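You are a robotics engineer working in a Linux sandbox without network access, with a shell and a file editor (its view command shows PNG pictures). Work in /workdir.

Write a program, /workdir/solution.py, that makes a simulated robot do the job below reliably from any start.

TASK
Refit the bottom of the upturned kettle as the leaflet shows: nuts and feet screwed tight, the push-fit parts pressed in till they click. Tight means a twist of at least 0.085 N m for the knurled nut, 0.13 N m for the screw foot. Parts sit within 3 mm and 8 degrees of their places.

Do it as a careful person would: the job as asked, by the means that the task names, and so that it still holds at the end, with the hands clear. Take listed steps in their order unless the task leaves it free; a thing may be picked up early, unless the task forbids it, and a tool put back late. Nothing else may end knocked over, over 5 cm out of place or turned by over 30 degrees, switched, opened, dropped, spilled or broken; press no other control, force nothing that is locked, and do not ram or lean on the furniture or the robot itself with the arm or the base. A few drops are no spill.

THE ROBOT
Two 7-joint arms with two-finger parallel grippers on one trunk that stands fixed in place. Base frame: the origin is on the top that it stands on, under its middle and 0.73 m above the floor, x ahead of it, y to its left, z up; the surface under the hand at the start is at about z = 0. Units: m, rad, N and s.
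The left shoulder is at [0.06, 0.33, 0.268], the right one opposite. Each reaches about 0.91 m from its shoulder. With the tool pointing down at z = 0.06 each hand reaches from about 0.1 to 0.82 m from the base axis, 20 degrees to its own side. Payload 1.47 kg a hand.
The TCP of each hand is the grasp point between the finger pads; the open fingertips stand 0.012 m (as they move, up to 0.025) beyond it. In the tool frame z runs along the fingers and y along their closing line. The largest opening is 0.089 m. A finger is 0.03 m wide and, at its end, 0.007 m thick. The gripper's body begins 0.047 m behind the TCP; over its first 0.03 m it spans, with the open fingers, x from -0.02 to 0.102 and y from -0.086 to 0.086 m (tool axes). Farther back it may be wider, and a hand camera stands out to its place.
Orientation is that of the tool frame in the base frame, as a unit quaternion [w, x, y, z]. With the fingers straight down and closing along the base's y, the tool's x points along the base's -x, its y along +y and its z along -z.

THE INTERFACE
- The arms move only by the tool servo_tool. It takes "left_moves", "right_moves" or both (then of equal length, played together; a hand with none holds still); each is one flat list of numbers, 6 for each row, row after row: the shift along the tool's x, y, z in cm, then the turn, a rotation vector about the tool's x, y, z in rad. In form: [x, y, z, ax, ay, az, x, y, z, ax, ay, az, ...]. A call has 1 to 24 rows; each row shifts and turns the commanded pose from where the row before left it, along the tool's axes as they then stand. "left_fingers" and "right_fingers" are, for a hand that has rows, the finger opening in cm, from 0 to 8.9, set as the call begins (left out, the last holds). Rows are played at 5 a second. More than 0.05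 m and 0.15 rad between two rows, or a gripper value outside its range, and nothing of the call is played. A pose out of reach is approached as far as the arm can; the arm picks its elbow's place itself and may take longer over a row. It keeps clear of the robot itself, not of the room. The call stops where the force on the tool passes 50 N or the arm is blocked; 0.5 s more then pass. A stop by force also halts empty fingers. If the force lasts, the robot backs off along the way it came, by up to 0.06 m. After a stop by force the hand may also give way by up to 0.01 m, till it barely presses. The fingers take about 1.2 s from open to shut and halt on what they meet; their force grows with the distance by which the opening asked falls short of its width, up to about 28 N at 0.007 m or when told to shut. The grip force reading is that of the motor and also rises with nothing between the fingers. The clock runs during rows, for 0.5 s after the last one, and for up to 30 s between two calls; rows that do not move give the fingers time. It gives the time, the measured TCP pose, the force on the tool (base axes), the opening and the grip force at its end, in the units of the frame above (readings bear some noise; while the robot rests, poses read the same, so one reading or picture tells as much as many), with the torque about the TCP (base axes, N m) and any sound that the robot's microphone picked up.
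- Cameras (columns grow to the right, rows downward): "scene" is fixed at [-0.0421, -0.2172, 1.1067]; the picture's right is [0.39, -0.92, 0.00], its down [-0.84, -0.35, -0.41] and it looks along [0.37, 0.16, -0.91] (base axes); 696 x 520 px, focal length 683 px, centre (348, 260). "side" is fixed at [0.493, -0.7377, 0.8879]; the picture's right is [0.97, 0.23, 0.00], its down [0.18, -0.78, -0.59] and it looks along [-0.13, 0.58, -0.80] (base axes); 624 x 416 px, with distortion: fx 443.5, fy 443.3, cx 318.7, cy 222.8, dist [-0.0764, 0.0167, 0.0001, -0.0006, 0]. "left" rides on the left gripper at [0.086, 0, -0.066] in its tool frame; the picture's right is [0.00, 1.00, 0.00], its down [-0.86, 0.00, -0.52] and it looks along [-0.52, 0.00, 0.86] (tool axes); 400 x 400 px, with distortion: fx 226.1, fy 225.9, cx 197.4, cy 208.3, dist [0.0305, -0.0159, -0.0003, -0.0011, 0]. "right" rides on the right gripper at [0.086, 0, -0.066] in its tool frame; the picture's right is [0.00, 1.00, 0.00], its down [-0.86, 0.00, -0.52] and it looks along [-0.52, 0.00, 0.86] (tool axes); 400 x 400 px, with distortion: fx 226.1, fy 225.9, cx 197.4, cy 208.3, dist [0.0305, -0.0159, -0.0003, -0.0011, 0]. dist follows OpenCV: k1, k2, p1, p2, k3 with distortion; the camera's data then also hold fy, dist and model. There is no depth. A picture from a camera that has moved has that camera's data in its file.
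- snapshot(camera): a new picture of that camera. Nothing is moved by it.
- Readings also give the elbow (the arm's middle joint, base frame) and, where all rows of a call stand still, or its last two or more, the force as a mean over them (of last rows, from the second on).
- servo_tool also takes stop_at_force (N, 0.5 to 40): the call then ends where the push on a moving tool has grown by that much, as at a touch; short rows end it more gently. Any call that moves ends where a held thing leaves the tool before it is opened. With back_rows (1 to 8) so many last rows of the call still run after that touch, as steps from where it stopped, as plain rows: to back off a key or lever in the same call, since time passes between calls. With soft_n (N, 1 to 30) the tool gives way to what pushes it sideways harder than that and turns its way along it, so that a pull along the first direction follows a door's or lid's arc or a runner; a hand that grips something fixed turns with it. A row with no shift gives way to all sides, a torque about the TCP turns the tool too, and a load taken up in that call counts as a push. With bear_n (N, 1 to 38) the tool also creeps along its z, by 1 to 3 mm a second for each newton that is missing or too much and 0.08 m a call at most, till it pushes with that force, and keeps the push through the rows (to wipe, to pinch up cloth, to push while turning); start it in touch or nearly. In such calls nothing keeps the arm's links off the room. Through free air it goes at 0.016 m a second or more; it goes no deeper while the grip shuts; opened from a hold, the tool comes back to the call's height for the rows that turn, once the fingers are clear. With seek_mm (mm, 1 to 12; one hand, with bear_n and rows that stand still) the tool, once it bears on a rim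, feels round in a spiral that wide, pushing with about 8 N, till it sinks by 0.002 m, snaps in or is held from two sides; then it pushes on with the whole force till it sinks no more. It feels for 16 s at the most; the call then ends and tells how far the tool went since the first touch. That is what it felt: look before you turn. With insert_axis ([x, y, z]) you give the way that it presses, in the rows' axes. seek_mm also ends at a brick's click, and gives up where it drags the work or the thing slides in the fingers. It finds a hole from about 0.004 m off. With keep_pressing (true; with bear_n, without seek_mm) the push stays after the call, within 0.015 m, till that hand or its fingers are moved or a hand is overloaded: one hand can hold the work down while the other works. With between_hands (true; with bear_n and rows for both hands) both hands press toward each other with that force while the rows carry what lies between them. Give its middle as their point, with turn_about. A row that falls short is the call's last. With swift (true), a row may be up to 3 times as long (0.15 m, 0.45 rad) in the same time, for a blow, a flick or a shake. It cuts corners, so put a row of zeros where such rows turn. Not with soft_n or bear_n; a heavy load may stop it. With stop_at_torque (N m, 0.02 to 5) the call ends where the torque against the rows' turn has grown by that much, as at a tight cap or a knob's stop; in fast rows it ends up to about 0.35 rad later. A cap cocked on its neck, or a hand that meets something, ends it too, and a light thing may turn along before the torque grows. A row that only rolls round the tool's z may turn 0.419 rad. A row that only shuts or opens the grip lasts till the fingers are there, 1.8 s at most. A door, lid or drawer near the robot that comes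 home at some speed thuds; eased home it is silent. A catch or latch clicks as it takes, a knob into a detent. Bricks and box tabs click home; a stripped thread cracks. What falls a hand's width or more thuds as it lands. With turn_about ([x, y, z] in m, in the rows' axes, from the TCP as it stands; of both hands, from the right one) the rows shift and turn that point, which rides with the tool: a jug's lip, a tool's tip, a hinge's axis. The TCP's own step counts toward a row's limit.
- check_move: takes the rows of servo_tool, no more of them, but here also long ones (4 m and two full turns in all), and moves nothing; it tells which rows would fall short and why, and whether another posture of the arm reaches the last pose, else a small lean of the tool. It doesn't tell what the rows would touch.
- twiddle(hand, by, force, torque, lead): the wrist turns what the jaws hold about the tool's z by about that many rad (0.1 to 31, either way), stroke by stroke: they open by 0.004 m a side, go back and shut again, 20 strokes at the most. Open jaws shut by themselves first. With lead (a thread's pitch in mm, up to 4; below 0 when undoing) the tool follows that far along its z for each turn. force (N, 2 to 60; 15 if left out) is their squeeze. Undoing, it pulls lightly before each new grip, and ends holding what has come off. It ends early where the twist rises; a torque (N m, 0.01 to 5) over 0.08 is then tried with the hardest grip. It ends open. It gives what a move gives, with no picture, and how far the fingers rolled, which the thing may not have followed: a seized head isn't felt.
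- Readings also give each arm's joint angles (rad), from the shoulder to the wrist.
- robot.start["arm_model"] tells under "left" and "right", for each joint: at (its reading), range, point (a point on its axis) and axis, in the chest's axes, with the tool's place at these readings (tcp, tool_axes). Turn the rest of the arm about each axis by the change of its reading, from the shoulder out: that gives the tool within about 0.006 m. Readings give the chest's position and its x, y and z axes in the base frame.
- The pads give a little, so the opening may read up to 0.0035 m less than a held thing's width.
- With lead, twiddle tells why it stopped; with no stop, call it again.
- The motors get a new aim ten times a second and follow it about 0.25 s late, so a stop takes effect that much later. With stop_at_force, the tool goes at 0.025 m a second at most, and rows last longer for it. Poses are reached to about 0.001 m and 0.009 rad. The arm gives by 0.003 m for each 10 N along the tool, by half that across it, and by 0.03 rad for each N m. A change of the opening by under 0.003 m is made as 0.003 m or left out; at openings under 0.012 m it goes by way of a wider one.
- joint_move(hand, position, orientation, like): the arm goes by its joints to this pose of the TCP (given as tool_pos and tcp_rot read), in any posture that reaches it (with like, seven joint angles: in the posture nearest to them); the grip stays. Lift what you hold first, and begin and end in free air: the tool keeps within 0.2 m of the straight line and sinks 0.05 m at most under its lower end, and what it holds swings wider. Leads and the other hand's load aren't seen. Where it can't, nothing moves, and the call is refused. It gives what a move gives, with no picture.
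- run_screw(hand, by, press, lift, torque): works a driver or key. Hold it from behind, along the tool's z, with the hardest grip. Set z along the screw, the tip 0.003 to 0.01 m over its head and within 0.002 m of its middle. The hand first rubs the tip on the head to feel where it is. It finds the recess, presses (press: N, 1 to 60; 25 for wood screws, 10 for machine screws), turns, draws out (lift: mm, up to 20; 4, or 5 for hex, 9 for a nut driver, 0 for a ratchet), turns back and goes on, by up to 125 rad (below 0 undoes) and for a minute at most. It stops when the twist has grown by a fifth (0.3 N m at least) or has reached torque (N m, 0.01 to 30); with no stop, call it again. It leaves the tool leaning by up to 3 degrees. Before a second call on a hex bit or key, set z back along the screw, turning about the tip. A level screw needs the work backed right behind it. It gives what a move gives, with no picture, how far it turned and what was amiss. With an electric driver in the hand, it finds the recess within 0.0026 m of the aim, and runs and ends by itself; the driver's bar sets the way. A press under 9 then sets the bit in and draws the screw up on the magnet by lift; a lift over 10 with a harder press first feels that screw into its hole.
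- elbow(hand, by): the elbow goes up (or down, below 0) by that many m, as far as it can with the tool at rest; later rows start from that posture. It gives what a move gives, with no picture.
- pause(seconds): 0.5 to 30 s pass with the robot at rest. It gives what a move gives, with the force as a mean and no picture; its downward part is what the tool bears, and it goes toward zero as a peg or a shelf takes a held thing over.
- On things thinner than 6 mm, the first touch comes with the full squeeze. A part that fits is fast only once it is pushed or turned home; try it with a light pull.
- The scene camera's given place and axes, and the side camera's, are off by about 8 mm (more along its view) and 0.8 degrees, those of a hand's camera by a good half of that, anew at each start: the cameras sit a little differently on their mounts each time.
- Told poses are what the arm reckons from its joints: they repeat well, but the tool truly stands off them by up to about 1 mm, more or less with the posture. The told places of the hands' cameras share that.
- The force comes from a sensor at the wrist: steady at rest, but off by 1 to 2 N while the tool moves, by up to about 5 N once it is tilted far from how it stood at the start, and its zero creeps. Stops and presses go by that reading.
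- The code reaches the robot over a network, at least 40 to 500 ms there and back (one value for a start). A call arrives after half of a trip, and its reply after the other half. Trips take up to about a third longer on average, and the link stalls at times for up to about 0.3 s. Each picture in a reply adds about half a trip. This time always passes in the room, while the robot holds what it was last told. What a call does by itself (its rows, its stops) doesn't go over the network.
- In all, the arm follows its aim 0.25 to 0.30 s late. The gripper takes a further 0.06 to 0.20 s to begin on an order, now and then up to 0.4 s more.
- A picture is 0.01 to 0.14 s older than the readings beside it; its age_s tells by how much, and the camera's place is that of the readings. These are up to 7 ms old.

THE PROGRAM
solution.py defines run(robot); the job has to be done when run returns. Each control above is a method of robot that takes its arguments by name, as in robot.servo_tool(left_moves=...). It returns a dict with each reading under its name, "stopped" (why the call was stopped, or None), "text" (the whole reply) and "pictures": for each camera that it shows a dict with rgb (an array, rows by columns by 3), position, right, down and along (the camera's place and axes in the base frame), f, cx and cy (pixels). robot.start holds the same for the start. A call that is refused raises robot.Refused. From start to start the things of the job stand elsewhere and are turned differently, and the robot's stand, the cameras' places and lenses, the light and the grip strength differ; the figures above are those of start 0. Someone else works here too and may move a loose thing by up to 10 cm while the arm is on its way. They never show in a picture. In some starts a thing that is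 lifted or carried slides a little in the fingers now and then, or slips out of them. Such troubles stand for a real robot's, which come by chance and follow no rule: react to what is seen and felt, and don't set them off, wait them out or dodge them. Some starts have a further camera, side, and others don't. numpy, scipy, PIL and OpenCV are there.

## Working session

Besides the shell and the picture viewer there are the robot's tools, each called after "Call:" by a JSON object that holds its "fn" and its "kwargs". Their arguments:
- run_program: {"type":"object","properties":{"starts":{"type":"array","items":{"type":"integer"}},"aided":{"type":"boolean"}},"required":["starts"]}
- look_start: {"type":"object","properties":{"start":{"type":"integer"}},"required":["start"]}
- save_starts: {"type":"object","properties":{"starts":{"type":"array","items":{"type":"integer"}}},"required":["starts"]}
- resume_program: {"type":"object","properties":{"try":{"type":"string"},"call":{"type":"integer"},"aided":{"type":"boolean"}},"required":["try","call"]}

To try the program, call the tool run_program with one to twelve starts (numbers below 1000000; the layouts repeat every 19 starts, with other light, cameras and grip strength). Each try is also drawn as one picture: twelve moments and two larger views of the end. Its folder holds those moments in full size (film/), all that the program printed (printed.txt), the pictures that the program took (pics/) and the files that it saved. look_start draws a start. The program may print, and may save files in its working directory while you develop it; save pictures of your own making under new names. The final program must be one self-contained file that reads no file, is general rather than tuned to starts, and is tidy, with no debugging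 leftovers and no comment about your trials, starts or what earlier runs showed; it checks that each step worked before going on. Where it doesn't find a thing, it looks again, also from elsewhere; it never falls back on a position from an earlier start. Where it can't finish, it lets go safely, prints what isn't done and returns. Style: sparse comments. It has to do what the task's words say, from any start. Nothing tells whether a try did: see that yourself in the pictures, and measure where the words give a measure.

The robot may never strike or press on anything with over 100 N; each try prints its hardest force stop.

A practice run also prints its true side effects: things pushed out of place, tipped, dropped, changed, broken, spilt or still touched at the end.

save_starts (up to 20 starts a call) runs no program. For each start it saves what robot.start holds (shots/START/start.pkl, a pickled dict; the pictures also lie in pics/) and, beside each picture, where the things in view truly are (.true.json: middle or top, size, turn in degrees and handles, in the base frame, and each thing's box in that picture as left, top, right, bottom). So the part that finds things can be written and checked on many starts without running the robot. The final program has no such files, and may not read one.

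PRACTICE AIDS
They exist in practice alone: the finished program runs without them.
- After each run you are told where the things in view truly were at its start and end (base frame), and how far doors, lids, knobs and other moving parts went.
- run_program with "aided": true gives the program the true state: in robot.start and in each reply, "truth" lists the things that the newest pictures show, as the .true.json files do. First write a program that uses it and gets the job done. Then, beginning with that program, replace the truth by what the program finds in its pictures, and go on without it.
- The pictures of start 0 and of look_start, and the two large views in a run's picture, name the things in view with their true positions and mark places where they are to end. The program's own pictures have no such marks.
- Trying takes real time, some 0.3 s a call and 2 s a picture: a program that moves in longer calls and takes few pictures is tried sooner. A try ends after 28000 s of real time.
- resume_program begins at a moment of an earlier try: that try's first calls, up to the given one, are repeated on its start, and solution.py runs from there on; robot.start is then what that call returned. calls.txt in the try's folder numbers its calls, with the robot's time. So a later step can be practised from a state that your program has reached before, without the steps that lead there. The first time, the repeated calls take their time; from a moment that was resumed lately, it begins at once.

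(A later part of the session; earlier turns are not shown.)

View /tmp/seq.png

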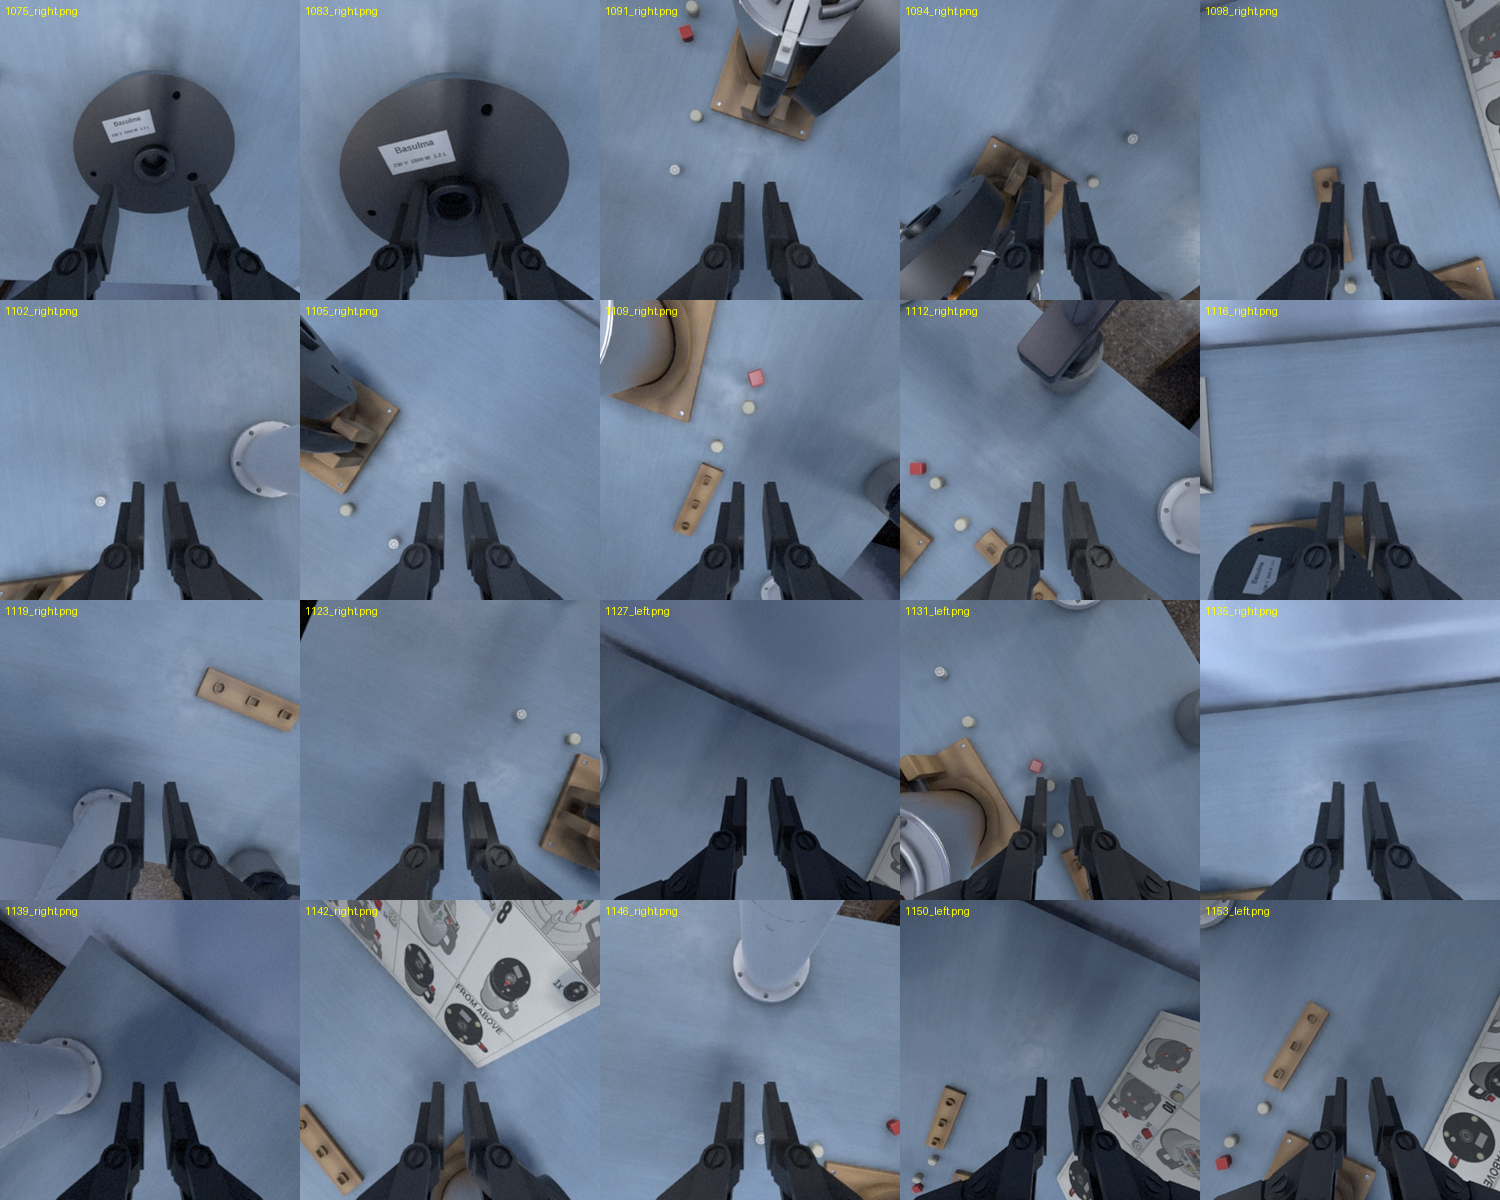

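```bash
cd /workdir && cat dev/src/i_grasp.py; sed -n '/    def recover/,$p' dev/src/j_job.py
```

```text
# ---------------------------------------------------------------- planning grasps

PAD_GAP = 1.7 * MM


class Plan:
    """A way to a tool pose: by the joints to the hover pose, then straight in."""

    def __init__(self, cost, arm, goal, hover, posture, opening, tag):
        self.cost, self.arm, self.goal, self.hover, self.posture, self.opening, self.tag = cost, arm, goal, hover, posture, opening, tag
        self.way = (hover - goal)[:3, 3] / apart(hover, goal)


class Grasp:
    """A tool pose in a part's frame; lay is the turn to set the part down in, None where it goes to the kettle."""

    def __init__(self, pose, width, cost=0.0, lay=None):
        self.pose, self.width, self.cost, self.lay = pose, width, cost, lay
        self.onward = None


def closings(kind, up):
    """The level lines that a part can be pinched along: prism, frame (y along the line, z up) and width."""
    for prism, axes in kind.pinches:
        low, high = bounds(prism)
        if axes != "r":
            lines = [np.eye(3)["xyz".index(axis)] for axis in axes]
        elif abs(up[2]) > 0.7:
            lines = np.c_[np.cos(ROUND), np.sin(ROUND), 0 * ROUND][:12]
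        else:
            lines = [np.cross(UP, up) / size(up[:2])]
        for line in lines:
            if abs(line @ up) < 0.45:
                ahead = np.cross(line, up) / size(np.cross(line, up))
                T = at(*(low + high) / 2)
                T[:3, :3] = np.c_[ahead, line, np.cross(ahead, line)]
                yield prism, T, 2 * prism[0, 2] if axes == "r" else np.abs(line) @ (high - low)


def fitting_grasps(step):
    """Grasps from straight above on the upright part."""
    for _, T, width in closings(step.kind, UP):
        if width < 0.05:
            for half in 0, np.pi:
                yield Grasp(at(*T[:2, 3], step.tip + fingertip(width), heading(T) + half) @ DOWN, width)


def moving_grasps(thing, righting, cramped=False):
    """Grasps to set a part down elsewhere: as it lies or, with the hand leaning one way and then the other,
    a quarter turn nearer upright. For a cramped place there are also grasps with the pads' edges."""
    kind, up = thing.kind, thing.pose[2, :3]
    filling = carry(inv(thing.pose), thing.filling())
    face = np.mgrid[-16:16.1, 0:1, -16:16.1].reshape(3, -1).T * MM
    aside, deep = np.mgrid[-20:20.1, -5:14:0.5].reshape(2, -1) * MM
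    zones = np.digitize(aside, (-0.012, -0.006, 0.006, 0.012)) * 2 + (deep > 0.003) if cramped else 0 * aside
    for prism, T, width in closings(kind, up):
        touch = face[depth(prism, carry(T, face + (0, width / 2 - 0.25 * MM, 0))) < 0]
        points = carry(inv(T), filling)
        turns = [0] if not righting else [turn for turn in (np.pi / 2, -np.pi / 2) if (spin(y=turn) @ inv(T))[2, 2] > up[2] + 0.5]
        for turn in turns:
            leans = -np.sign(turn) * np.array([30, 36, 45, 54, 60]) if turn else np.array([0, 20, -20, 35, -35, 50, -50, 60, -60])
            for lean in leans * DEG:
                x, _, z = (touch @ spin(y=lean)[:3, :3]).T
                covered = ((np.abs(x - aside[:, None]) < PAD - MM) & (z > -deep[:, None]) & (z < 0.024 - deep[:, None])).sum(1) / len(touch)
                before, after = (-aside * np.sin(a) - deep * np.cos(a) - PAD * abs(np.sin(a)) - carry(spin(y=b), points)[:, 2].min()
                                 for a, b in ((lean, 0), (lean + turn, turn)))
                drop = np.maximum(PAD_GAP - after, 0)
                cost = 0.7 / (covered + 0.02) + 20 * np.abs(aside) + 0.8 * lean ** 2 + (drop > 0) + drop * (300 + 900 * (kind.extent[2] > 0.02))
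                cost += 3 * (kind is PILOT and width > 0.02)
                for floor, zone in itertools.product((PAD_GAP,) if turn or cramped else (PAD_GAP, 0.005, 0.008), set(zones)):
                    allowed = (before >= floor) & (covered > 0.13) & (zones == zone)
                    i = np.where(allowed, cost, np.inf).argmin()
                    if allowed[i]:
                        for half in 0, np.pi:
                            pose = T @ spin(y=lean) @ at(aside[i], 0, fingertip(width) - deep[i], half) @ DOWN
                            lay = (spin(y=turn) @ inv(T) if turn else thing.pose).copy()
                            lay[:3, 3] = 0
                            if carry(at(z=drop[i]) @ kind.resting(lay) @ pose, palm_balls(width + 0.012)[:, :3]).T[2].min() > 0.026:
                                yield Grasp(pose, width, cost[i], lay)


def wall_grasps():
    """Grasps on the wall of the upturned cover; near a screw hole they keep clear of its notch."""
    for hole, aside, half in itertools.product((60, 180, 300), (-28, -14, 0, 14, 28), (-90, 90)):
        yield Grasp(at(yaw=(hole + aside) * DEG) @ at(0.0713, 0, 0.02 - fingertip(0.005), half * DEG), 0.005, lay=UPRIGHT)


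def ring_grasps(pose):
    """Grasps from straight above across the seal, however it has fallen among the parts."""
    for angle in ROUND:
        x, y, slope = (pose @ at(yaw=angle))[:3, 1]
        middle = inv(pose) @ at(*carry(pose, SEAL.middle), np.arctan2(-x, y))
        if abs(slope) < 0.27:
            for aside, deep in itertools.product((0, 0.007, -0.007), (0.005, 0.002)):
                yield Grasp(middle @ at(aside, 0, fingertip(0.031) - deep) @ DOWN, 0.031, 8 * abs(slope) + 100 * abs(aside) - 600 * deep)


class Planner(Scene):
    def __init__(self, robot):
        super().__init__(robot)
        self.seating = {}
        self.tried = []
        self.stay = 1.5

    def fine_gap(self, poses, opening):
        """How far the hand keeps from everything but the table under its fingers."""
        near = [thing.solid for thing in self.loose if size(poses[:, :3, 3] - thing.middle).min() < 0.2 and not thing.open_above]
        solids = self.room + near + [(self.kettle, KETTLE_BULK), (self.kettle, self.assembly())]
        fingers, palm = finger_balls(opening), palm_balls(opening)
        return np.minimum(clearance(solids, carry(poses, fingers[:, :3]), fingers[:, 3], 0.01),
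                          clearance(solids + [TABLE], carry(poses, palm[:, :3]), palm[:, 3] + 0.004, 0.01))

    def plans(self, arms, goals, opening, costs=None, tags=None):
        """Plans for those tool poses that can be reached, straight down or along the fingers."""
        goals = np.array(goals)
        gaps = self.fine_gap(goals, opening)
        free = np.flatnonzero(gaps > 0.3 * MM)
        leaning = free[goals[free, 2, 2] > -0.98]
        index, ways = np.r_[free, leaning], np.vstack([np.tile(UP, (len(free), 1)), -goals[leaning, :3, 2]])
        if not len(index):
            return []
        goals, gaps, rise = goals[index], gaps[index], np.full(len(index), 0.05)
        for _ in range(12):
            cramped = self.hand_gap(arms[0], moved(goals, ways * rise[:, None]), opening) < 0.012
            rise += 0.01 * cramped
            if not cramped.any():
                break
        for share in 0.12, 0.3, 0.5, 0.75:
            gaps = np.minimum(gaps, self.fine_gap(moved(goals, ways * rise[:, None] * share), opening))
        keep = np.flatnonzero(~cramped & (gaps > 0.3 * MM))
        hovers = moved(goals, ways * rise[:, None])
        out = []
        for arm in arms if len(keep) else []:
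            for k, q, cost in zip(keep, *self.postures(arm, hovers[keep], opening, [goals[keep]])):
                cost += 400 * max(0.0055 - gaps[k], 0) + 8 * rise[k] + (0 if costs is None else costs[index[k]])
                cost += sum(3 for old in self.tried if old.arm is arm and apart(old.goal, goals[k]) < 0.025 and size(turn_of(inv(old.goal) @ goals[k])) < 0.5)
                if np.isfinite(cost):
                    out.append(Plan(cost, arm, goals[k], hovers[k], q, opening, index[k] if tags is None else tags[index[k]]))
        return out

    def stands_at(self, arm, pose):
        return apart(arm.pose, pose) < 0.016 and size(turn_of(inv(arm.pose) @ pose)) < 0.22

    def cheapest(self, plans):
        """The best plan; one whose hover pose the hand already has counts for more."""
        return min(filter(None, plans), key=lambda plan: plan.cost - self.stay * self.stands_at(plan.arm, plan.hover), default=None)

    def seat_plans(self, arms, step, grasp):
        """Plans to bring a part in this grasp to its seat, at each turn that suits it."""
        yaws = np.arange(0, 2 * np.pi - 0.01, step.kind.period or 15 * DEG)
        return self.plans(arms, [self.kettle @ step.seat @ at(yaw=yaw) @ grasp.pose for yaw in yaws], grasp.width + 0.006)

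    def best_grasp(self, thing, grasps, arms):
        best = None
        grasps = sorted(grasps, key=lambda grasp: grasp.cost)
        for margin, extra in (0.012, 0), (0.007, 2.5):
            for first in range(0, len(grasps), 48):
                for width in {round(grasp.width, 4) for grasp in grasps[first:first + 48]}:
                    some = [grasp for grasp in grasps[first:first + 48] if round(grasp.width, 4) == width]
                    if best is None or some[0].cost + extra < best.cost + self.stay - 0.5:
                        costs = [grasp.cost + extra for grasp in some]
                        plans = self.plans(arms, [thing.pose @ grasp.pose for grasp in some], min(width + margin, 0.0885), costs, some)
                        if thing.kind is COVER:  # one that leans is drawn away from its prop
                            plans = [plan for plan in plans if plan.way @ plan.goal[:3, 2] < -0.97]
                        best = self.cheapest(plans + [best])
        return best

    def seating_grasps(self, arm, step):
        """The grasps with which an arm can bring the step's part to its seat."""
        if self.seating.get(arm, (None,))[0] is not step:
            grasps, onward, load, arm.load = list(fitting_grasps(step)), {}, arm.load, arm.load[:0]
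            for grasp in grasps:
                key = round((heading(grasp.pose) + 1e-3) % step.kind.period, 2) if step.kind.period else 0
                if key not in onward:
                    onward[key] = min(self.seat_plans([arm], step, grasp), key=lambda plan: plan.cost, default=None)
                grasp.onward = onward[key]
                grasp.cost = grasp.onward.cost if grasp.onward else np.inf
            self.seating[arm], arm.load = (step, [grasp for grasp in grasps if grasp.onward]), load
        return self.seating[arm][1]

    def plan_grasp(self, thing, step):
        """The grasp that takes a part to its seat or, failing that, one that brings it nearer to being so taken."""
        if thing.kind is COVER and thing.pose[2, 2] < 0.9999:
            by_boss = [Grasp(grasp.pose, grasp.width, lay=UPRIGHT) for grasp in fitting_grasps(step)]
            return self.best_grasp(thing, wall_grasps() if thing.open_above else by_boss, self.arms)
        plan = None
        if not thing.propped:
            righting = [] if thing.upright else list(moving_grasps(thing, True))
            choices = [self.seating_grasps(arm, step) if thing.upright else righting for arm in self.arms]
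            plan = self.cheapest([self.best_grasp(thing, grasps, [arm]) for arm, grasps in zip(self.arms, choices)])
        excess = plan.cost - min(grasp.cost for grasps in choices for grasp in grasps) if plan else np.inf
        if excess > 2.5 + 3 * thing.shifts:
            shift = self.best_grasp(thing, moving_grasps(thing, False), self.arms)
            if shift and shift.cost + 0.5 < excess:
                return shift
        return plan or self.best_grasp(thing, moving_grasps(thing, False, True), self.arms)

    def free_spots(self, arms, kind):
        """Bare places on the table with room for the hand, the best first."""
        radius = size(kind.extent[:2]) / 2
        tall = self.room + [(self.kettle, KETTLE_HULL)] + [(at(*arm.base), shape(disc(150, 0, 300))) for arm in self.arms]
        column = self.cells[:, None] + UP * np.array([[0.01], [0.15]])
        roomy = clearance(tall, column, 0.0, 0.16)
        around = clearance([thing.solid for thing in self.loose], column[:, :1], radius, 0.06)
        bare = np.array([self.bare[size(self.cells - cell) < radius + 0.022].all() for cell in self.cells])
        cost = 1.5 * size((self.cells - arms[0].pose[:3, 3])[:, :2]) - 7 * roomy - 14 * around
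        cost += sum(5 * np.maximum(np.abs(size(self.cells - arm.base) - 0.38) - 0.08, 0) for arm in arms)
        cost += 3 * (~bare | (np.abs(self.cells[:, 1]) + radius > 0.54)) + 9 * (around < 0.02) + 9 * (roomy < 0.05 + radius)
        spots = []
        for _ in range(6):
            spots.append((self.cells[cost.argmin()], cost.min()))
            cost = cost + 9 * (size(self.cells - spots[-1][0]) < 0.07)
        return spots

    def onward_costs(self, step, places, resting):
        """What it costs to take a part again from each place."""
        if resting[2, 2] > 0.97:
            options = [(arm, grasp) for arm in self.arms for grasp in self.seating_grasps(arm, step)[:4 if step.kind.period else 1]]
        else:
            grasps = sorted(moving_grasps(Thing(step.kind, resting, 1), True), key=lambda grasp: grasp.cost)
            options = [(arm, grasp) for arm in self.arms for grasp in grasps[:3]]
        costs, loads = np.full(len(places), 15.0), [arm.load for arm in self.arms]
        for arm, grasp in options:
            arm.load = arm.load[:0]
            for plan in self.plans([arm], places @ resting @ grasp.pose, min(grasp.width + 0.012, 0.0885)):
                costs[plan.tag] = min(costs[plan.tag], plan.cost + grasp.cost)
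        self.arms[0].load, self.arms[1].load = loads
        return costs if step.kind.period or abs(resting[2, 2]) < 0.97 else np.repeat(costs.reshape(-1, 12).min(1), 12)

    def plan_put(self, arm, step, lay):
        """Where to set the held part down, so that it can be taken well from there. The plan's tag is the part as it will lie."""
        held = arm.held
        resting = held.kind.resting(lay)
        tool = resting @ inv(held.pose)
        drop = max(PAD_GAP - 0.7 * MM - carry(tool, [(x, 0, fingertip(held.width)) for x in (-PAD, PAD)])[:, 2].min(), 0)
        spots = self.free_spots([arm] if self.seating_grasps(arm, step) else [arm, self.other(arm)], held.kind)
        places = np.array([at(*spot[:2], 0, yaw) for spot, _ in spots for yaw in ROUND[::2]])
        costs = np.repeat([cost for _, cost in spots], 12) + self.onward_costs(step, places, resting)
        things = [Thing(held.kind, place @ resting, 0.6) for place in places]
        plans = self.plans([arm], moved(places @ tool, drop * UP), min(held.width + 0.012, 0.0885), costs, things)
        if not plans:
            raise Trouble("no place to set the %s down" % held.kind.name)
        return self.cheapest(plans)
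    def recover(self):
        """Lifts the hands clear and sets down what they hold."""
        for arm in self.arms:
            if not arm.held and arm.opening < 0.004:
                self.fingers(arm, 0.012)
            for _ in range(8):
                if self.hand_gap(arm, arm.pose[None], arm.opening)[0] > 0.011:
                    break
                self.slide(arm, moved(arm.pose, UP * 0.02 if arm.pose[2, 2] < -0.95 else -0.02 * arm.pose[:3, 2]))
            if arm.held:
                self.check_hold(arm)
                up = (arm.pose @ arm.held.pose)[2, :3] - 0.3 * arm.held.pose[2, :3]
                lay = spin(*turn_of(max((T for T, _ in arm.held.kind.rests), key=lambda T: T[2, :3] @ up)))
                placed = self.put(arm, STEPS[len(self.fitted)], lay)
                placed.expected, placed.doubtful = False, placed.kind is not COVER

    def fit(self, step):
        self.last_place, self.sought, self.tried, self.refuted = None, None, [], []
        for _ in range(6):
            try:
                self.plan = None
                self.recover()
                note("STEP", step.kind.name)  # DEV
                arm = self.take(step)
                self.insert(arm, step)
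                self.fitted.append(step)
                self.track_kettle(self.look(arm))
                return
            except Lost:
                raise
            except Trouble as trouble:
                note("TROUBLE", trouble)  # DEV
                print("Setback:", trouble)
                if step in self.fitted:
                    return
                reason = trouble
                self.upset |= {step.kind} & STUBBY
                self.tried += [self.plan] * (self.plan is not None)
        raise reason

    def complete(self):
        wanted = [step.kind for step in STEPS] + [HOLDER]
        return all(sum(thing.trust > 0.22 for thing in self.known(kind)) >= wanted.count(kind) for kind in wanted)

    def work(self):
        for view in self.get_bearings():
            self.scan(view)
        self.survey(self.complete)
        for step in STEPS:
            self.fit(step)


def run(robot):
    fitter = Fitter(robot)
    watch(fitter)  # DEV
    faults = Trouble, robot.Refused, ArithmeticError, LookupError, ValueError
    try:
        fitter.work()
    except faults as trouble:
        print("Stopped:", trouble)
    try:
        fitter.recover()
        for arm in fitter.arms:
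            fitter.park(arm)
    except faults as trouble:
        print("While clearing the hands:", trouble)
    left = [step.kind.name for step in STEPS if step not in fitter.fitted]
    print("Tightened to (N m):", ", ".join(fitter.twists) or "nothing")
    print("Not done: " + ", ".join(left) if left else "All parts are fitted.")
    report(fitter)  # DEV
```

```bash
cd /workdir && sed -n '76,112p' dev/src/d_parts.py; grep -n "^def \|^class \|    def " dev/src/e_see.py dev/src/a_geo.py | cut -d: -f3- ; sed -n '/^class Thing/,/^def \|^class [^T]/p' dev/src/*.py | head -60; ls dev/x_*
```

```text
SWITCH_ARM = Kind("switch arm", "white", [slab(51, 10, 10, 19, -10.5), slab(21, 10, 0, 19, 25.5), slab(16, 9, 0, 10, -8), slab(6, 6, 19, 25, 26)],
                  [(UPRIGHT, 360), (ON_FACE, 360), (ON_BACK, 360), (FLIPPED, 360)], [(slab(16, 10, 0, 19, -8), "yz"), (slab(72, 10, 10, 19), "x")])
COVER = Kind("bottom cover", None, [disc(146.6, 0, 35), slab(40, 20, 35, 35.1, -12, 38), disc(35.6, 35, 44), disc(24, 20, 45, cut=1),
                                    disc(10, 30, 36, 33, -28, cut=1), *ring_of_posts(5.6, 30, 36, cut=1)],
             [(UPRIGHT, 360), (FLIPPED, 360)], [(disc(35.6, 35, 44), "r")])
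COVER_MARKS = COVER.body[[1, 4, 5, 6, 7]]
HOLLOW_COVER = np.vstack([COVER.body[[0, 2, 3]], shape(disc(141, -1, 31.5, cut=1))])
FOOT = Kind("screw foot", "beige", [disc(18.6, 0, 12), disc(16.8, 12, 14.6), disc(5.4, -1, 9, cut=1)], ANY_WAY, [(disc(18.6, 0, 12), "r")])
PADDLE = Kind("switch paddle", "red", [disc(20, 0, 8), slab(19.6, 19.6, 8, 11.7, r=1.5), slab(7, 7, -1, 7, cut=1)],
              [(UPRIGHT, 90), (ON_FACE, 360), (FLIPPED, 90)], [(slab(20, 20, 0, 11.7), "xy")])
VENT = Kind("vent cap", "white", [disc(9, 0, 5), disc(16, 5, 13.5)], ANY_WAY, [(disc(16, 5, 13.5), "r")])
HOLDER = Kind("holder", "wood", [slab(160, 40, 0, 9.5, r=1), *[slab(17, 14, 9.5, 16, x, 0, 3) for x in (-55, 0, 55)]], [(UPRIGHT, 180)], [])
LINK_KINDS = (BLUE_LINK, RED_LINK)
SNUG = (PIPE, PILOT, VENT)
STUBBY = {SPACER, CUT_OUT, NUT, FOOT, PADDLE, VENT}
TUBES = (SPACER, PIPE, NUT, SEAL)
KINDS = [SPACER, CUT_OUT, BLUE_LINK, RED_LINK, PIPE, PILOT, CONTROL, NUT, SEAL, SWITCH_ARM, FOOT, PADDLE, VENT, HOLDER]


class Step:
    """Where a part goes on the kettle, and how (all in mm).

    tip: where the fingertips hold it, over its underside; meets: how far over its seat it meets what guides it;
    sinks: how far over its seat it stops by itself; finish: what has to be done from there.
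    """

    def __init__(self, kind, seat, tip, meets, sinks, finish, pitch=0, twist=0):
        self.kind, self.seat, self.finish = kind, at(*np.multiply(seat, MM)), finish
        self.tip, self.meets, self.sinks, self.pitch, self.twist = tip * MM, meets * MM, sinks * MM, pitch * MM, twist


STEPS = [
    *[Step(SPACER, (0, y, 0), 7.5, 23.5, 0, "lay") for y in (35, -35)],
    Step(CUT_OUT, (0, 0, 0), 5, 2.8, 0, "lay"),
    Step(BLUE_LINK, (-30, 15, 0), 11, 5, 1.3, "click"),
    Step(RED_LINK, (-30, -15, 0), 11, 5, 1.3, "click"),
    Step(PIPE, (31, -21, 0), 15, 12.7, 0, "work_on"),
def hand_solids(arm):
class View:
    def __init__(self, picture, lens=np.eye(4), screens=()):
    def pixels(self, local):
    def project(self, points):
    def holds(self, pixels, border=4):
    def rays(self, pixels):
    def on_level(self, pixels, z):
    def shadow(self, solids, margin=0):
    def sees(self, points, solids=()):
def blocked(body, points, eye):
def sample(image, pixels, how=cv2.INTER_LINEAR):
def outline(prism, spacing):
def edges(body, eye, spacing):
def shown_edges(view, body, pose, others=()):
def across(view, pose, points, along):
def edge_scores(view, poses, points, along):
def nearest_edges(view, pixels, normals, reach):
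def nudged(pose, step):
def refine(views, body, pose, freedom=FLAT, others=(), reaches=(3, 2, 1.5, 1.5), lens=None):
def stepped(pose, steps):
def search(views, body, pose, steps, others=(), every=1):
def grid(freedom, *spans):
class Trouble(Exception):
class Lost(Trouble):
def frame(place=(0, 0, 0), turn=(0, 0, 0)):
def at(x=0.0, y=0.0, z=0.0, yaw=0.0):
def spin(x=0.0, y=0.0, z=0.0):
def inv(T):
def carry(T, points):
def moved(T, by):
def turn_of(T):
def heading(T, axis=0):
def wrap(angle, period=2 * np.pi):
def size(v):
def apart(A, B):
def disc(d, z0, z1, x=0, y=0, cut=0):
def slab(a, b, z0, z1, x=0, y=0, r=0.3, cut=0):
def shape(*prisms):
def depth(body, points):
def bounds(body):
def clearance(solids, centres, radii, far=0.06):
class Thing:
    def __init__(self, kind, pose, trust):
        self.kind, self.pose, self.trust = kind, pose, trust
        self.rivals, self.evidence, self.eyes = [], [], []
        self.propped = self.doubtful = self.measured = self.expected = False
        self.shifts = self.misses = 0
        self.width = self.shown = None

    @property
    def middle(self):
        return carry(self.pose, self.kind.middle)

    @property
    def solid(self):
        return self.pose, self.kind.body

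    @property
    def weight(self):
        return self.trust * max(self.kind.extent) ** 0.4

    @property
    def upright(self):
        return self.pose[2, 2] > 0.97

    @property
    def open_above(self):
        return self.kind is COVER and self.pose[2, 2] < 0

    def filling(self):
        """Points that fill the thing."""
        low, high = bounds(self.kind.body)
        points = np.stack(np.meshgrid(*np.linspace(low, high, 11).T), -1).reshape(-1, 3)
        return carry(self.pose, points[depth(self.kind.body, points) < 0.2 * MM])


def tints(view, clear):
dev/x_common.py
dev/x_keep.py
dev/x_legs.py
dev/x_legs2.py
dev/x_phys.py
dev/x_probe.py
dev/x_seal.py
dev/x_tip.py
```

```bash
cd /workdir && sed -n '/^class View/,/^def blocked/p;/^def shown_edges/,$p' dev/src/e_see.py; grep -n "^def edge_score\b\|^def edge_score(" -A6 dev/src/*.py | cut -d- -f3-; grep -n "^def centred" -A4 dev/src/*.py| cut -d- -f3-; grep -n "^KETTLE" -A3 dev/src/d_parts.py | cut -c1-200; sed -n '/^def report/,$p' dev/x_keep.py
```

```text
class View:
    """A picture with its camera; lens corrects the told place of the camera."""

    def __init__(self, picture, lens=np.eye(4), screens=()):
        self.told = at(*picture["position"])
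        self.told[:3, :3] = Rotation.from_matrix(np.array([picture["right"], picture["down"], picture["along"]]).T).as_matrix()
        self.pose = self.told @ lens
        self.focus = np.array([picture["f"], picture.get("fy", picture["f"])])
        self.centre = np.array([picture["cx"], picture["cy"]])
        self.dist = np.array(picture.get("dist", np.zeros(5)), float)
        self.screens = list(screens)
        self.rgb = picture["rgb"].astype(np.float32)
        self.limits = np.array(self.rgb.shape[1::-1])
        self.soft = cv2.GaussianBlur(np.sqrt(self.rgb + 12) * 20, (0, 0), 0.7)
        self.slopes = np.dstack([cv2.Sobel(self.soft, cv2.CV_32F, 1 - k, k, scale=1 / 8) for k in (0, 1)])

    def pixels(self, local):
        z = np.maximum(local[..., 2], 1e-3)
        x, y = local[..., 0] / z, local[..., 1] / z
        k1, k2, p1, p2, k3 = self.dist
        r = np.minimum(x * x + y * y, 2.0)
        g = 1 + r * (k1 + r * (k2 + r * k3))
        return np.stack([x * g + 2 * p1 * x * y + p2 * (r + 2 * x * x), y * g + p1 * (r + 2 * y * y) + 2 * p2 * x * y], -1) * self.focus + self.centre

    def project(self, points):
        return self.pixels(carry(inv(self.pose), points))

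    def holds(self, pixels, border=4):
        return ((pixels > border) & (pixels < self.limits - 1 - border)).all(-1)

    def rays(self, pixels):
        K = np.array([[self.focus[0], 0, self.centre[0]], [0, self.focus[1], self.centre[1]], [0, 0, 1]])
        flat = cv2.undistortPoints(np.array(pixels, float).reshape(-1, 1, 2), K, self.dist)[:, 0]
        rays = np.c_[flat, np.ones(len(flat))] @ self.pose[:3, :3].T
        return rays / size(rays)[:, None]

    def on_level(self, pixels, z):
        rays = self.rays(pixels)
        return self.pose[:3, 3] + rays * (z - self.pose[2, 3]) / np.minimum(rays[:, 2:], -0.05)

    def shadow(self, solids, margin=0):
        """The pixels that solids cover."""
        mask = np.zeros(self.rgb.shape[:2], np.uint8)
        for pose, body in solids:
            back = inv(self.pose) @ pose
            for prism in body[body[:, 7] == 0]:
                rim = outline(prism, min(max(prism[2:4]) / 4, 0.02))[0]
                heights = np.linspace(*prism[5:7], 2 + int((prism[6] - prism[5]) / 0.02))
                local = carry(back, np.vstack([np.c_[rim, np.full(len(rim), z)] for z in heights]))
                local = local[local[:, 2] > 0.3 * size(local)]
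                if len(local) > 2:
                    cv2.fillConvexPoly(mask, cv2.convexHull(np.int32(16 * self.pixels(local))), 1, shift=4)
        return cv2.dilate(mask, np.ones((2 * margin + 1,) * 2, np.uint8)) > 0

    def sees(self, points, solids=()):
        eye = self.pose[:3, 3]
        seen = self.holds(self.project(points))
        for pose, body in [*self.screens, *solids]:
            back = inv(pose)
            seen[seen] = ~blocked(body, carry(back, points[seen]), carry(back, eye))
        return seen


def blocked(body, points, eye):
def shown_edges(view, body, pose, others=()):
    eye = carry(inv(pose), view.pose[:3, 3])
    points, along = edges(body, eye, 2.2 * size(eye) / view.focus[0])
    seen = view.sees(carry(pose, points), others)
    return points[seen], along[seen]


def across(view, pose, points, along):
    """Pixels of edge points and the directions across the edges there."""
    pixels = view.project(carry(pose, points))
    run = view.project(carry(pose, points + along * 1e-4)) - pixels
    return pixels, run[..., ::-1] * (1, -1) / (size(run)[..., None] + 1e-9)


def edge_scores(view, poses, points, along):
    """How well the edges of a shape show in the picture, from 0 to 1, for each pose."""
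    if not len(points):
        return np.zeros(len(poses))
    if len(poses) * len(points) > 40000:
        return np.concatenate([edge_scores(view, half, points, along) for half in np.array_split(poses, 2)])
    pixels, normals = across(view, poses, points, along)
    slopes = np.stack([sample(view.slopes[..., k:k + 3], pixels) for k in (0, 3)], -1)
    strong = size((slopes * normals[..., None, :]).sum(-1))
    wrong = size((slopes * normals[..., None, ::-1] * (1, -1)).sum(-1))
    net = np.maximum(strong - wrong, 0) * view.holds(pixels)
    return (net / (net + 8)).mean(-1)


def nearest_edges(view, pixels, normals, reach):
    steps = np.arange(-reach - 1, reach + 1.01, 0.5)
    line = pixels[:, None] + normals[:, None] * steps[:, None]
    side = normals[:, None, ::-1] * (1, -1)
    profile = sum(sample(view.soft, line + k * side, cv2.INTER_CUBIC) for k in (-1, 0, 1)) / 3
    slope, steps = size(profile[:, 2:] - profile[:, :-2]), steps[1:-1]
    peaks = slope[:, 1:-1] * ((slope[:, 1:-1] >= slope[:, 2:]) & (slope[:, 1:-1] >= slope[:, :-2]))
    i, j = np.arange(len(pixels)), (peaks * np.exp(-1.4 * (steps[1:-1] / reach) ** 2)).argmax(1) + 1
    a, b, c = slope[i, j - 1], slope[i, j], slope[i, j + 1]
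    offset = steps[j] + 0.25 * np.clip((a - c) / np.minimum(a - 2 * b + c, -1e-6), -1, 1)
    return offset, np.clip((peaks[i, j - 1] - 2.5) / 18, 0, 1)


def nudged(pose, step):
    """Shifts a pose and turns it about its own origin, both along the base's axes."""
    out = spin(*step[3:]) @ pose
    out[:3, 3] = pose[:3, 3] + step[:3]
    return out


FLAT = np.array([(1, 0, 0, 0, 0, 0), (0, 1, 0, 0, 0, 0), (0, 0, 0, 0, 0, 1)], float)


def refine(views, body, pose, freedom=FLAT, others=(), reaches=(3, 2, 1.5, 1.5), lens=None):
    """Fits a pose to the edges in pictures. Returns it, the share of edges that agree, and the lens if one is fitted too."""
    scale = np.where(size(freedom[:, :3]) > 0.5, 1e-4, 1e-4 / size(np.subtract(*bounds(body))) * 2)
    agree = 0.0
    for count, reach in enumerate(reaches):
        if count % 2 == 0:
            shown = [shown_edges(view, body, pose, others) for view in views]
        rows, errors, weights = [], [], []
        for view, (points, along) in zip(views, shown):
            pixels, normals = across(view, pose, points, along)
            offset, weight = nearest_edges(view, pixels, normals, reach)
            tried = [inv(view.pose) @ nudged(pose, step) for step in freedom * scale[:, None]]
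            if lens is not None:
                tried += [inv(view.pose @ frame(step[:3], step[3:])) @ pose for step in LENS_STEPS]
            rows.append(((view.pixels(carry(np.array(tried), points)) - pixels) * normals).sum(-1).T)
            errors.append(offset)
            weights.append(weight)
        J, error, weight = np.vstack(rows), np.concatenate(errors), np.concatenate(weights)
        if len(error) < 8:
            return pose, 0.0, lens
        step = np.zeros(J.shape[1])
        for width in (reach / 2, reach / 3, 0.5, 0.4):
            left = error - J @ step
            w = weight / (1 + (left / width) ** 2)
            step = np.linalg.solve(J.T @ (J * w[:, None]) + 2e-3 * np.eye(len(step)), J.T @ (w * error))
        agree = np.mean((np.abs(error - J @ step) < 0.8) * np.minimum(3 * weight, 1))
        pose = nudged(pose, (step[:len(scale)] * scale) @ freedom)
        if lens is not None:
            change = step[len(scale):] @ LENS_STEPS
            lens = lens @ frame(change[:3], change[3:])
            for view in views:
                view.pose = view.told @ lens
    return pose, agree, lens


LENS_STEPS = np.diag([1e-4] * 3 + [5e-4] * 3)


def stepped(pose, steps):
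    poses = np.tile(pose, (len(steps), 1, 1))
    poses[:, :3, :3] = Rotation.from_rotvec(steps[:, 3:]).as_matrix() @ pose[:3, :3]
    poses[:, :3, 3] += steps[:, :3]
    return poses


def search(views, body, pose, steps, others=(), every=1):
    """The best of the poses that lie these steps away."""
    poses = stepped(pose, steps)
    scores = sum(edge_scores(view, poses, *(a[::every] for a in shown_edges(view, body, pose, others))) for view in views)
    return poses[scores.argmax()]


def grid(freedom, *spans):
    """All steps of (extent, spacing) along each freedom."""
    ranges = [np.arange(-round(extent / step), round(extent / step) + 1) * step for extent, step in spans]
    return np.array(list(itertools.product(*ranges))) @ freedom[:len(spans)]
dev/src/g_spot.py:191:def edge_score(views, body, pose, others=()):
    return np.mean([edge_scores(view, pose[None], *shown_edges(view, body, pose, others))[0] for view in views])


def sharpen(views, kind, pose, span=0.003):
    """Fits a part that rests on a level to the edges in pictures."""
    body, pose = centred(kind), pose @ at(*kind.middle)
dev/src/g_spot.py:186:def centred(kind):
    """A kind's shape with its origin in the middle."""
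    return kind.body - np.r_[kind.middle[:2], 0, 0, 0, kind.middle[2], kind.middle[2], 0]


9:KETTLE_TOP = 0.1547
10-LEAFLET_LEAN = spin(y=29 * DEG)
11-LEAFLET = shape(slab(0.6, 430, 0, 305))
12-
--
14:KETTLE = shape(
15-    disc(143.5, -12, -1.7), disc(132, -1.7, 0),
16-    slab(15.4, 11.6, 0, 5, -30, 15, 3), slab(11, 7, 0, 5.1, -30, 15, 1, cut=1),
17-    slab(15.4, 11.6, 0, 5, -30, -15, 3), slab(11, 7, 0, 5.1, -30, -15, 1, cut=1),
--
22:KETTLE_BULK = shape(disc(144, -155, -12), slab(48, 24, -140, 0, x=88),
23-                    slab(204, 168, -155, -143, x=17), slab(45, 70, -155, -75, x=95))
24:KETTLE_HULL = np.vstack([KETTLE_BULK, shape(disc(147, -12, 45), slab(36, 24, 0, 30, x=84))])
25-UPRIGHT, FLIPPED, ON_FACE, ON_BACK, ON_END = np.eye(4), spin(x=np.pi), spin(x=np.pi / 2), spin(x=-np.pi / 2), spin(y=np.pi / 2)
26-ROUND = np.arange(24) * 15 * DEG
27-
def report(b):
    print('sim %.0f real %.0f cpu %.0f' % (b.reply['time_s'], time.time() - T0, time.process_time()), 'seeks', sum('SEEK' in l for l in LOG))
    for l in [l for l in LOG if 'HEARD' in l or 'passed its limit' in l][:4]: print(l[:90])
```

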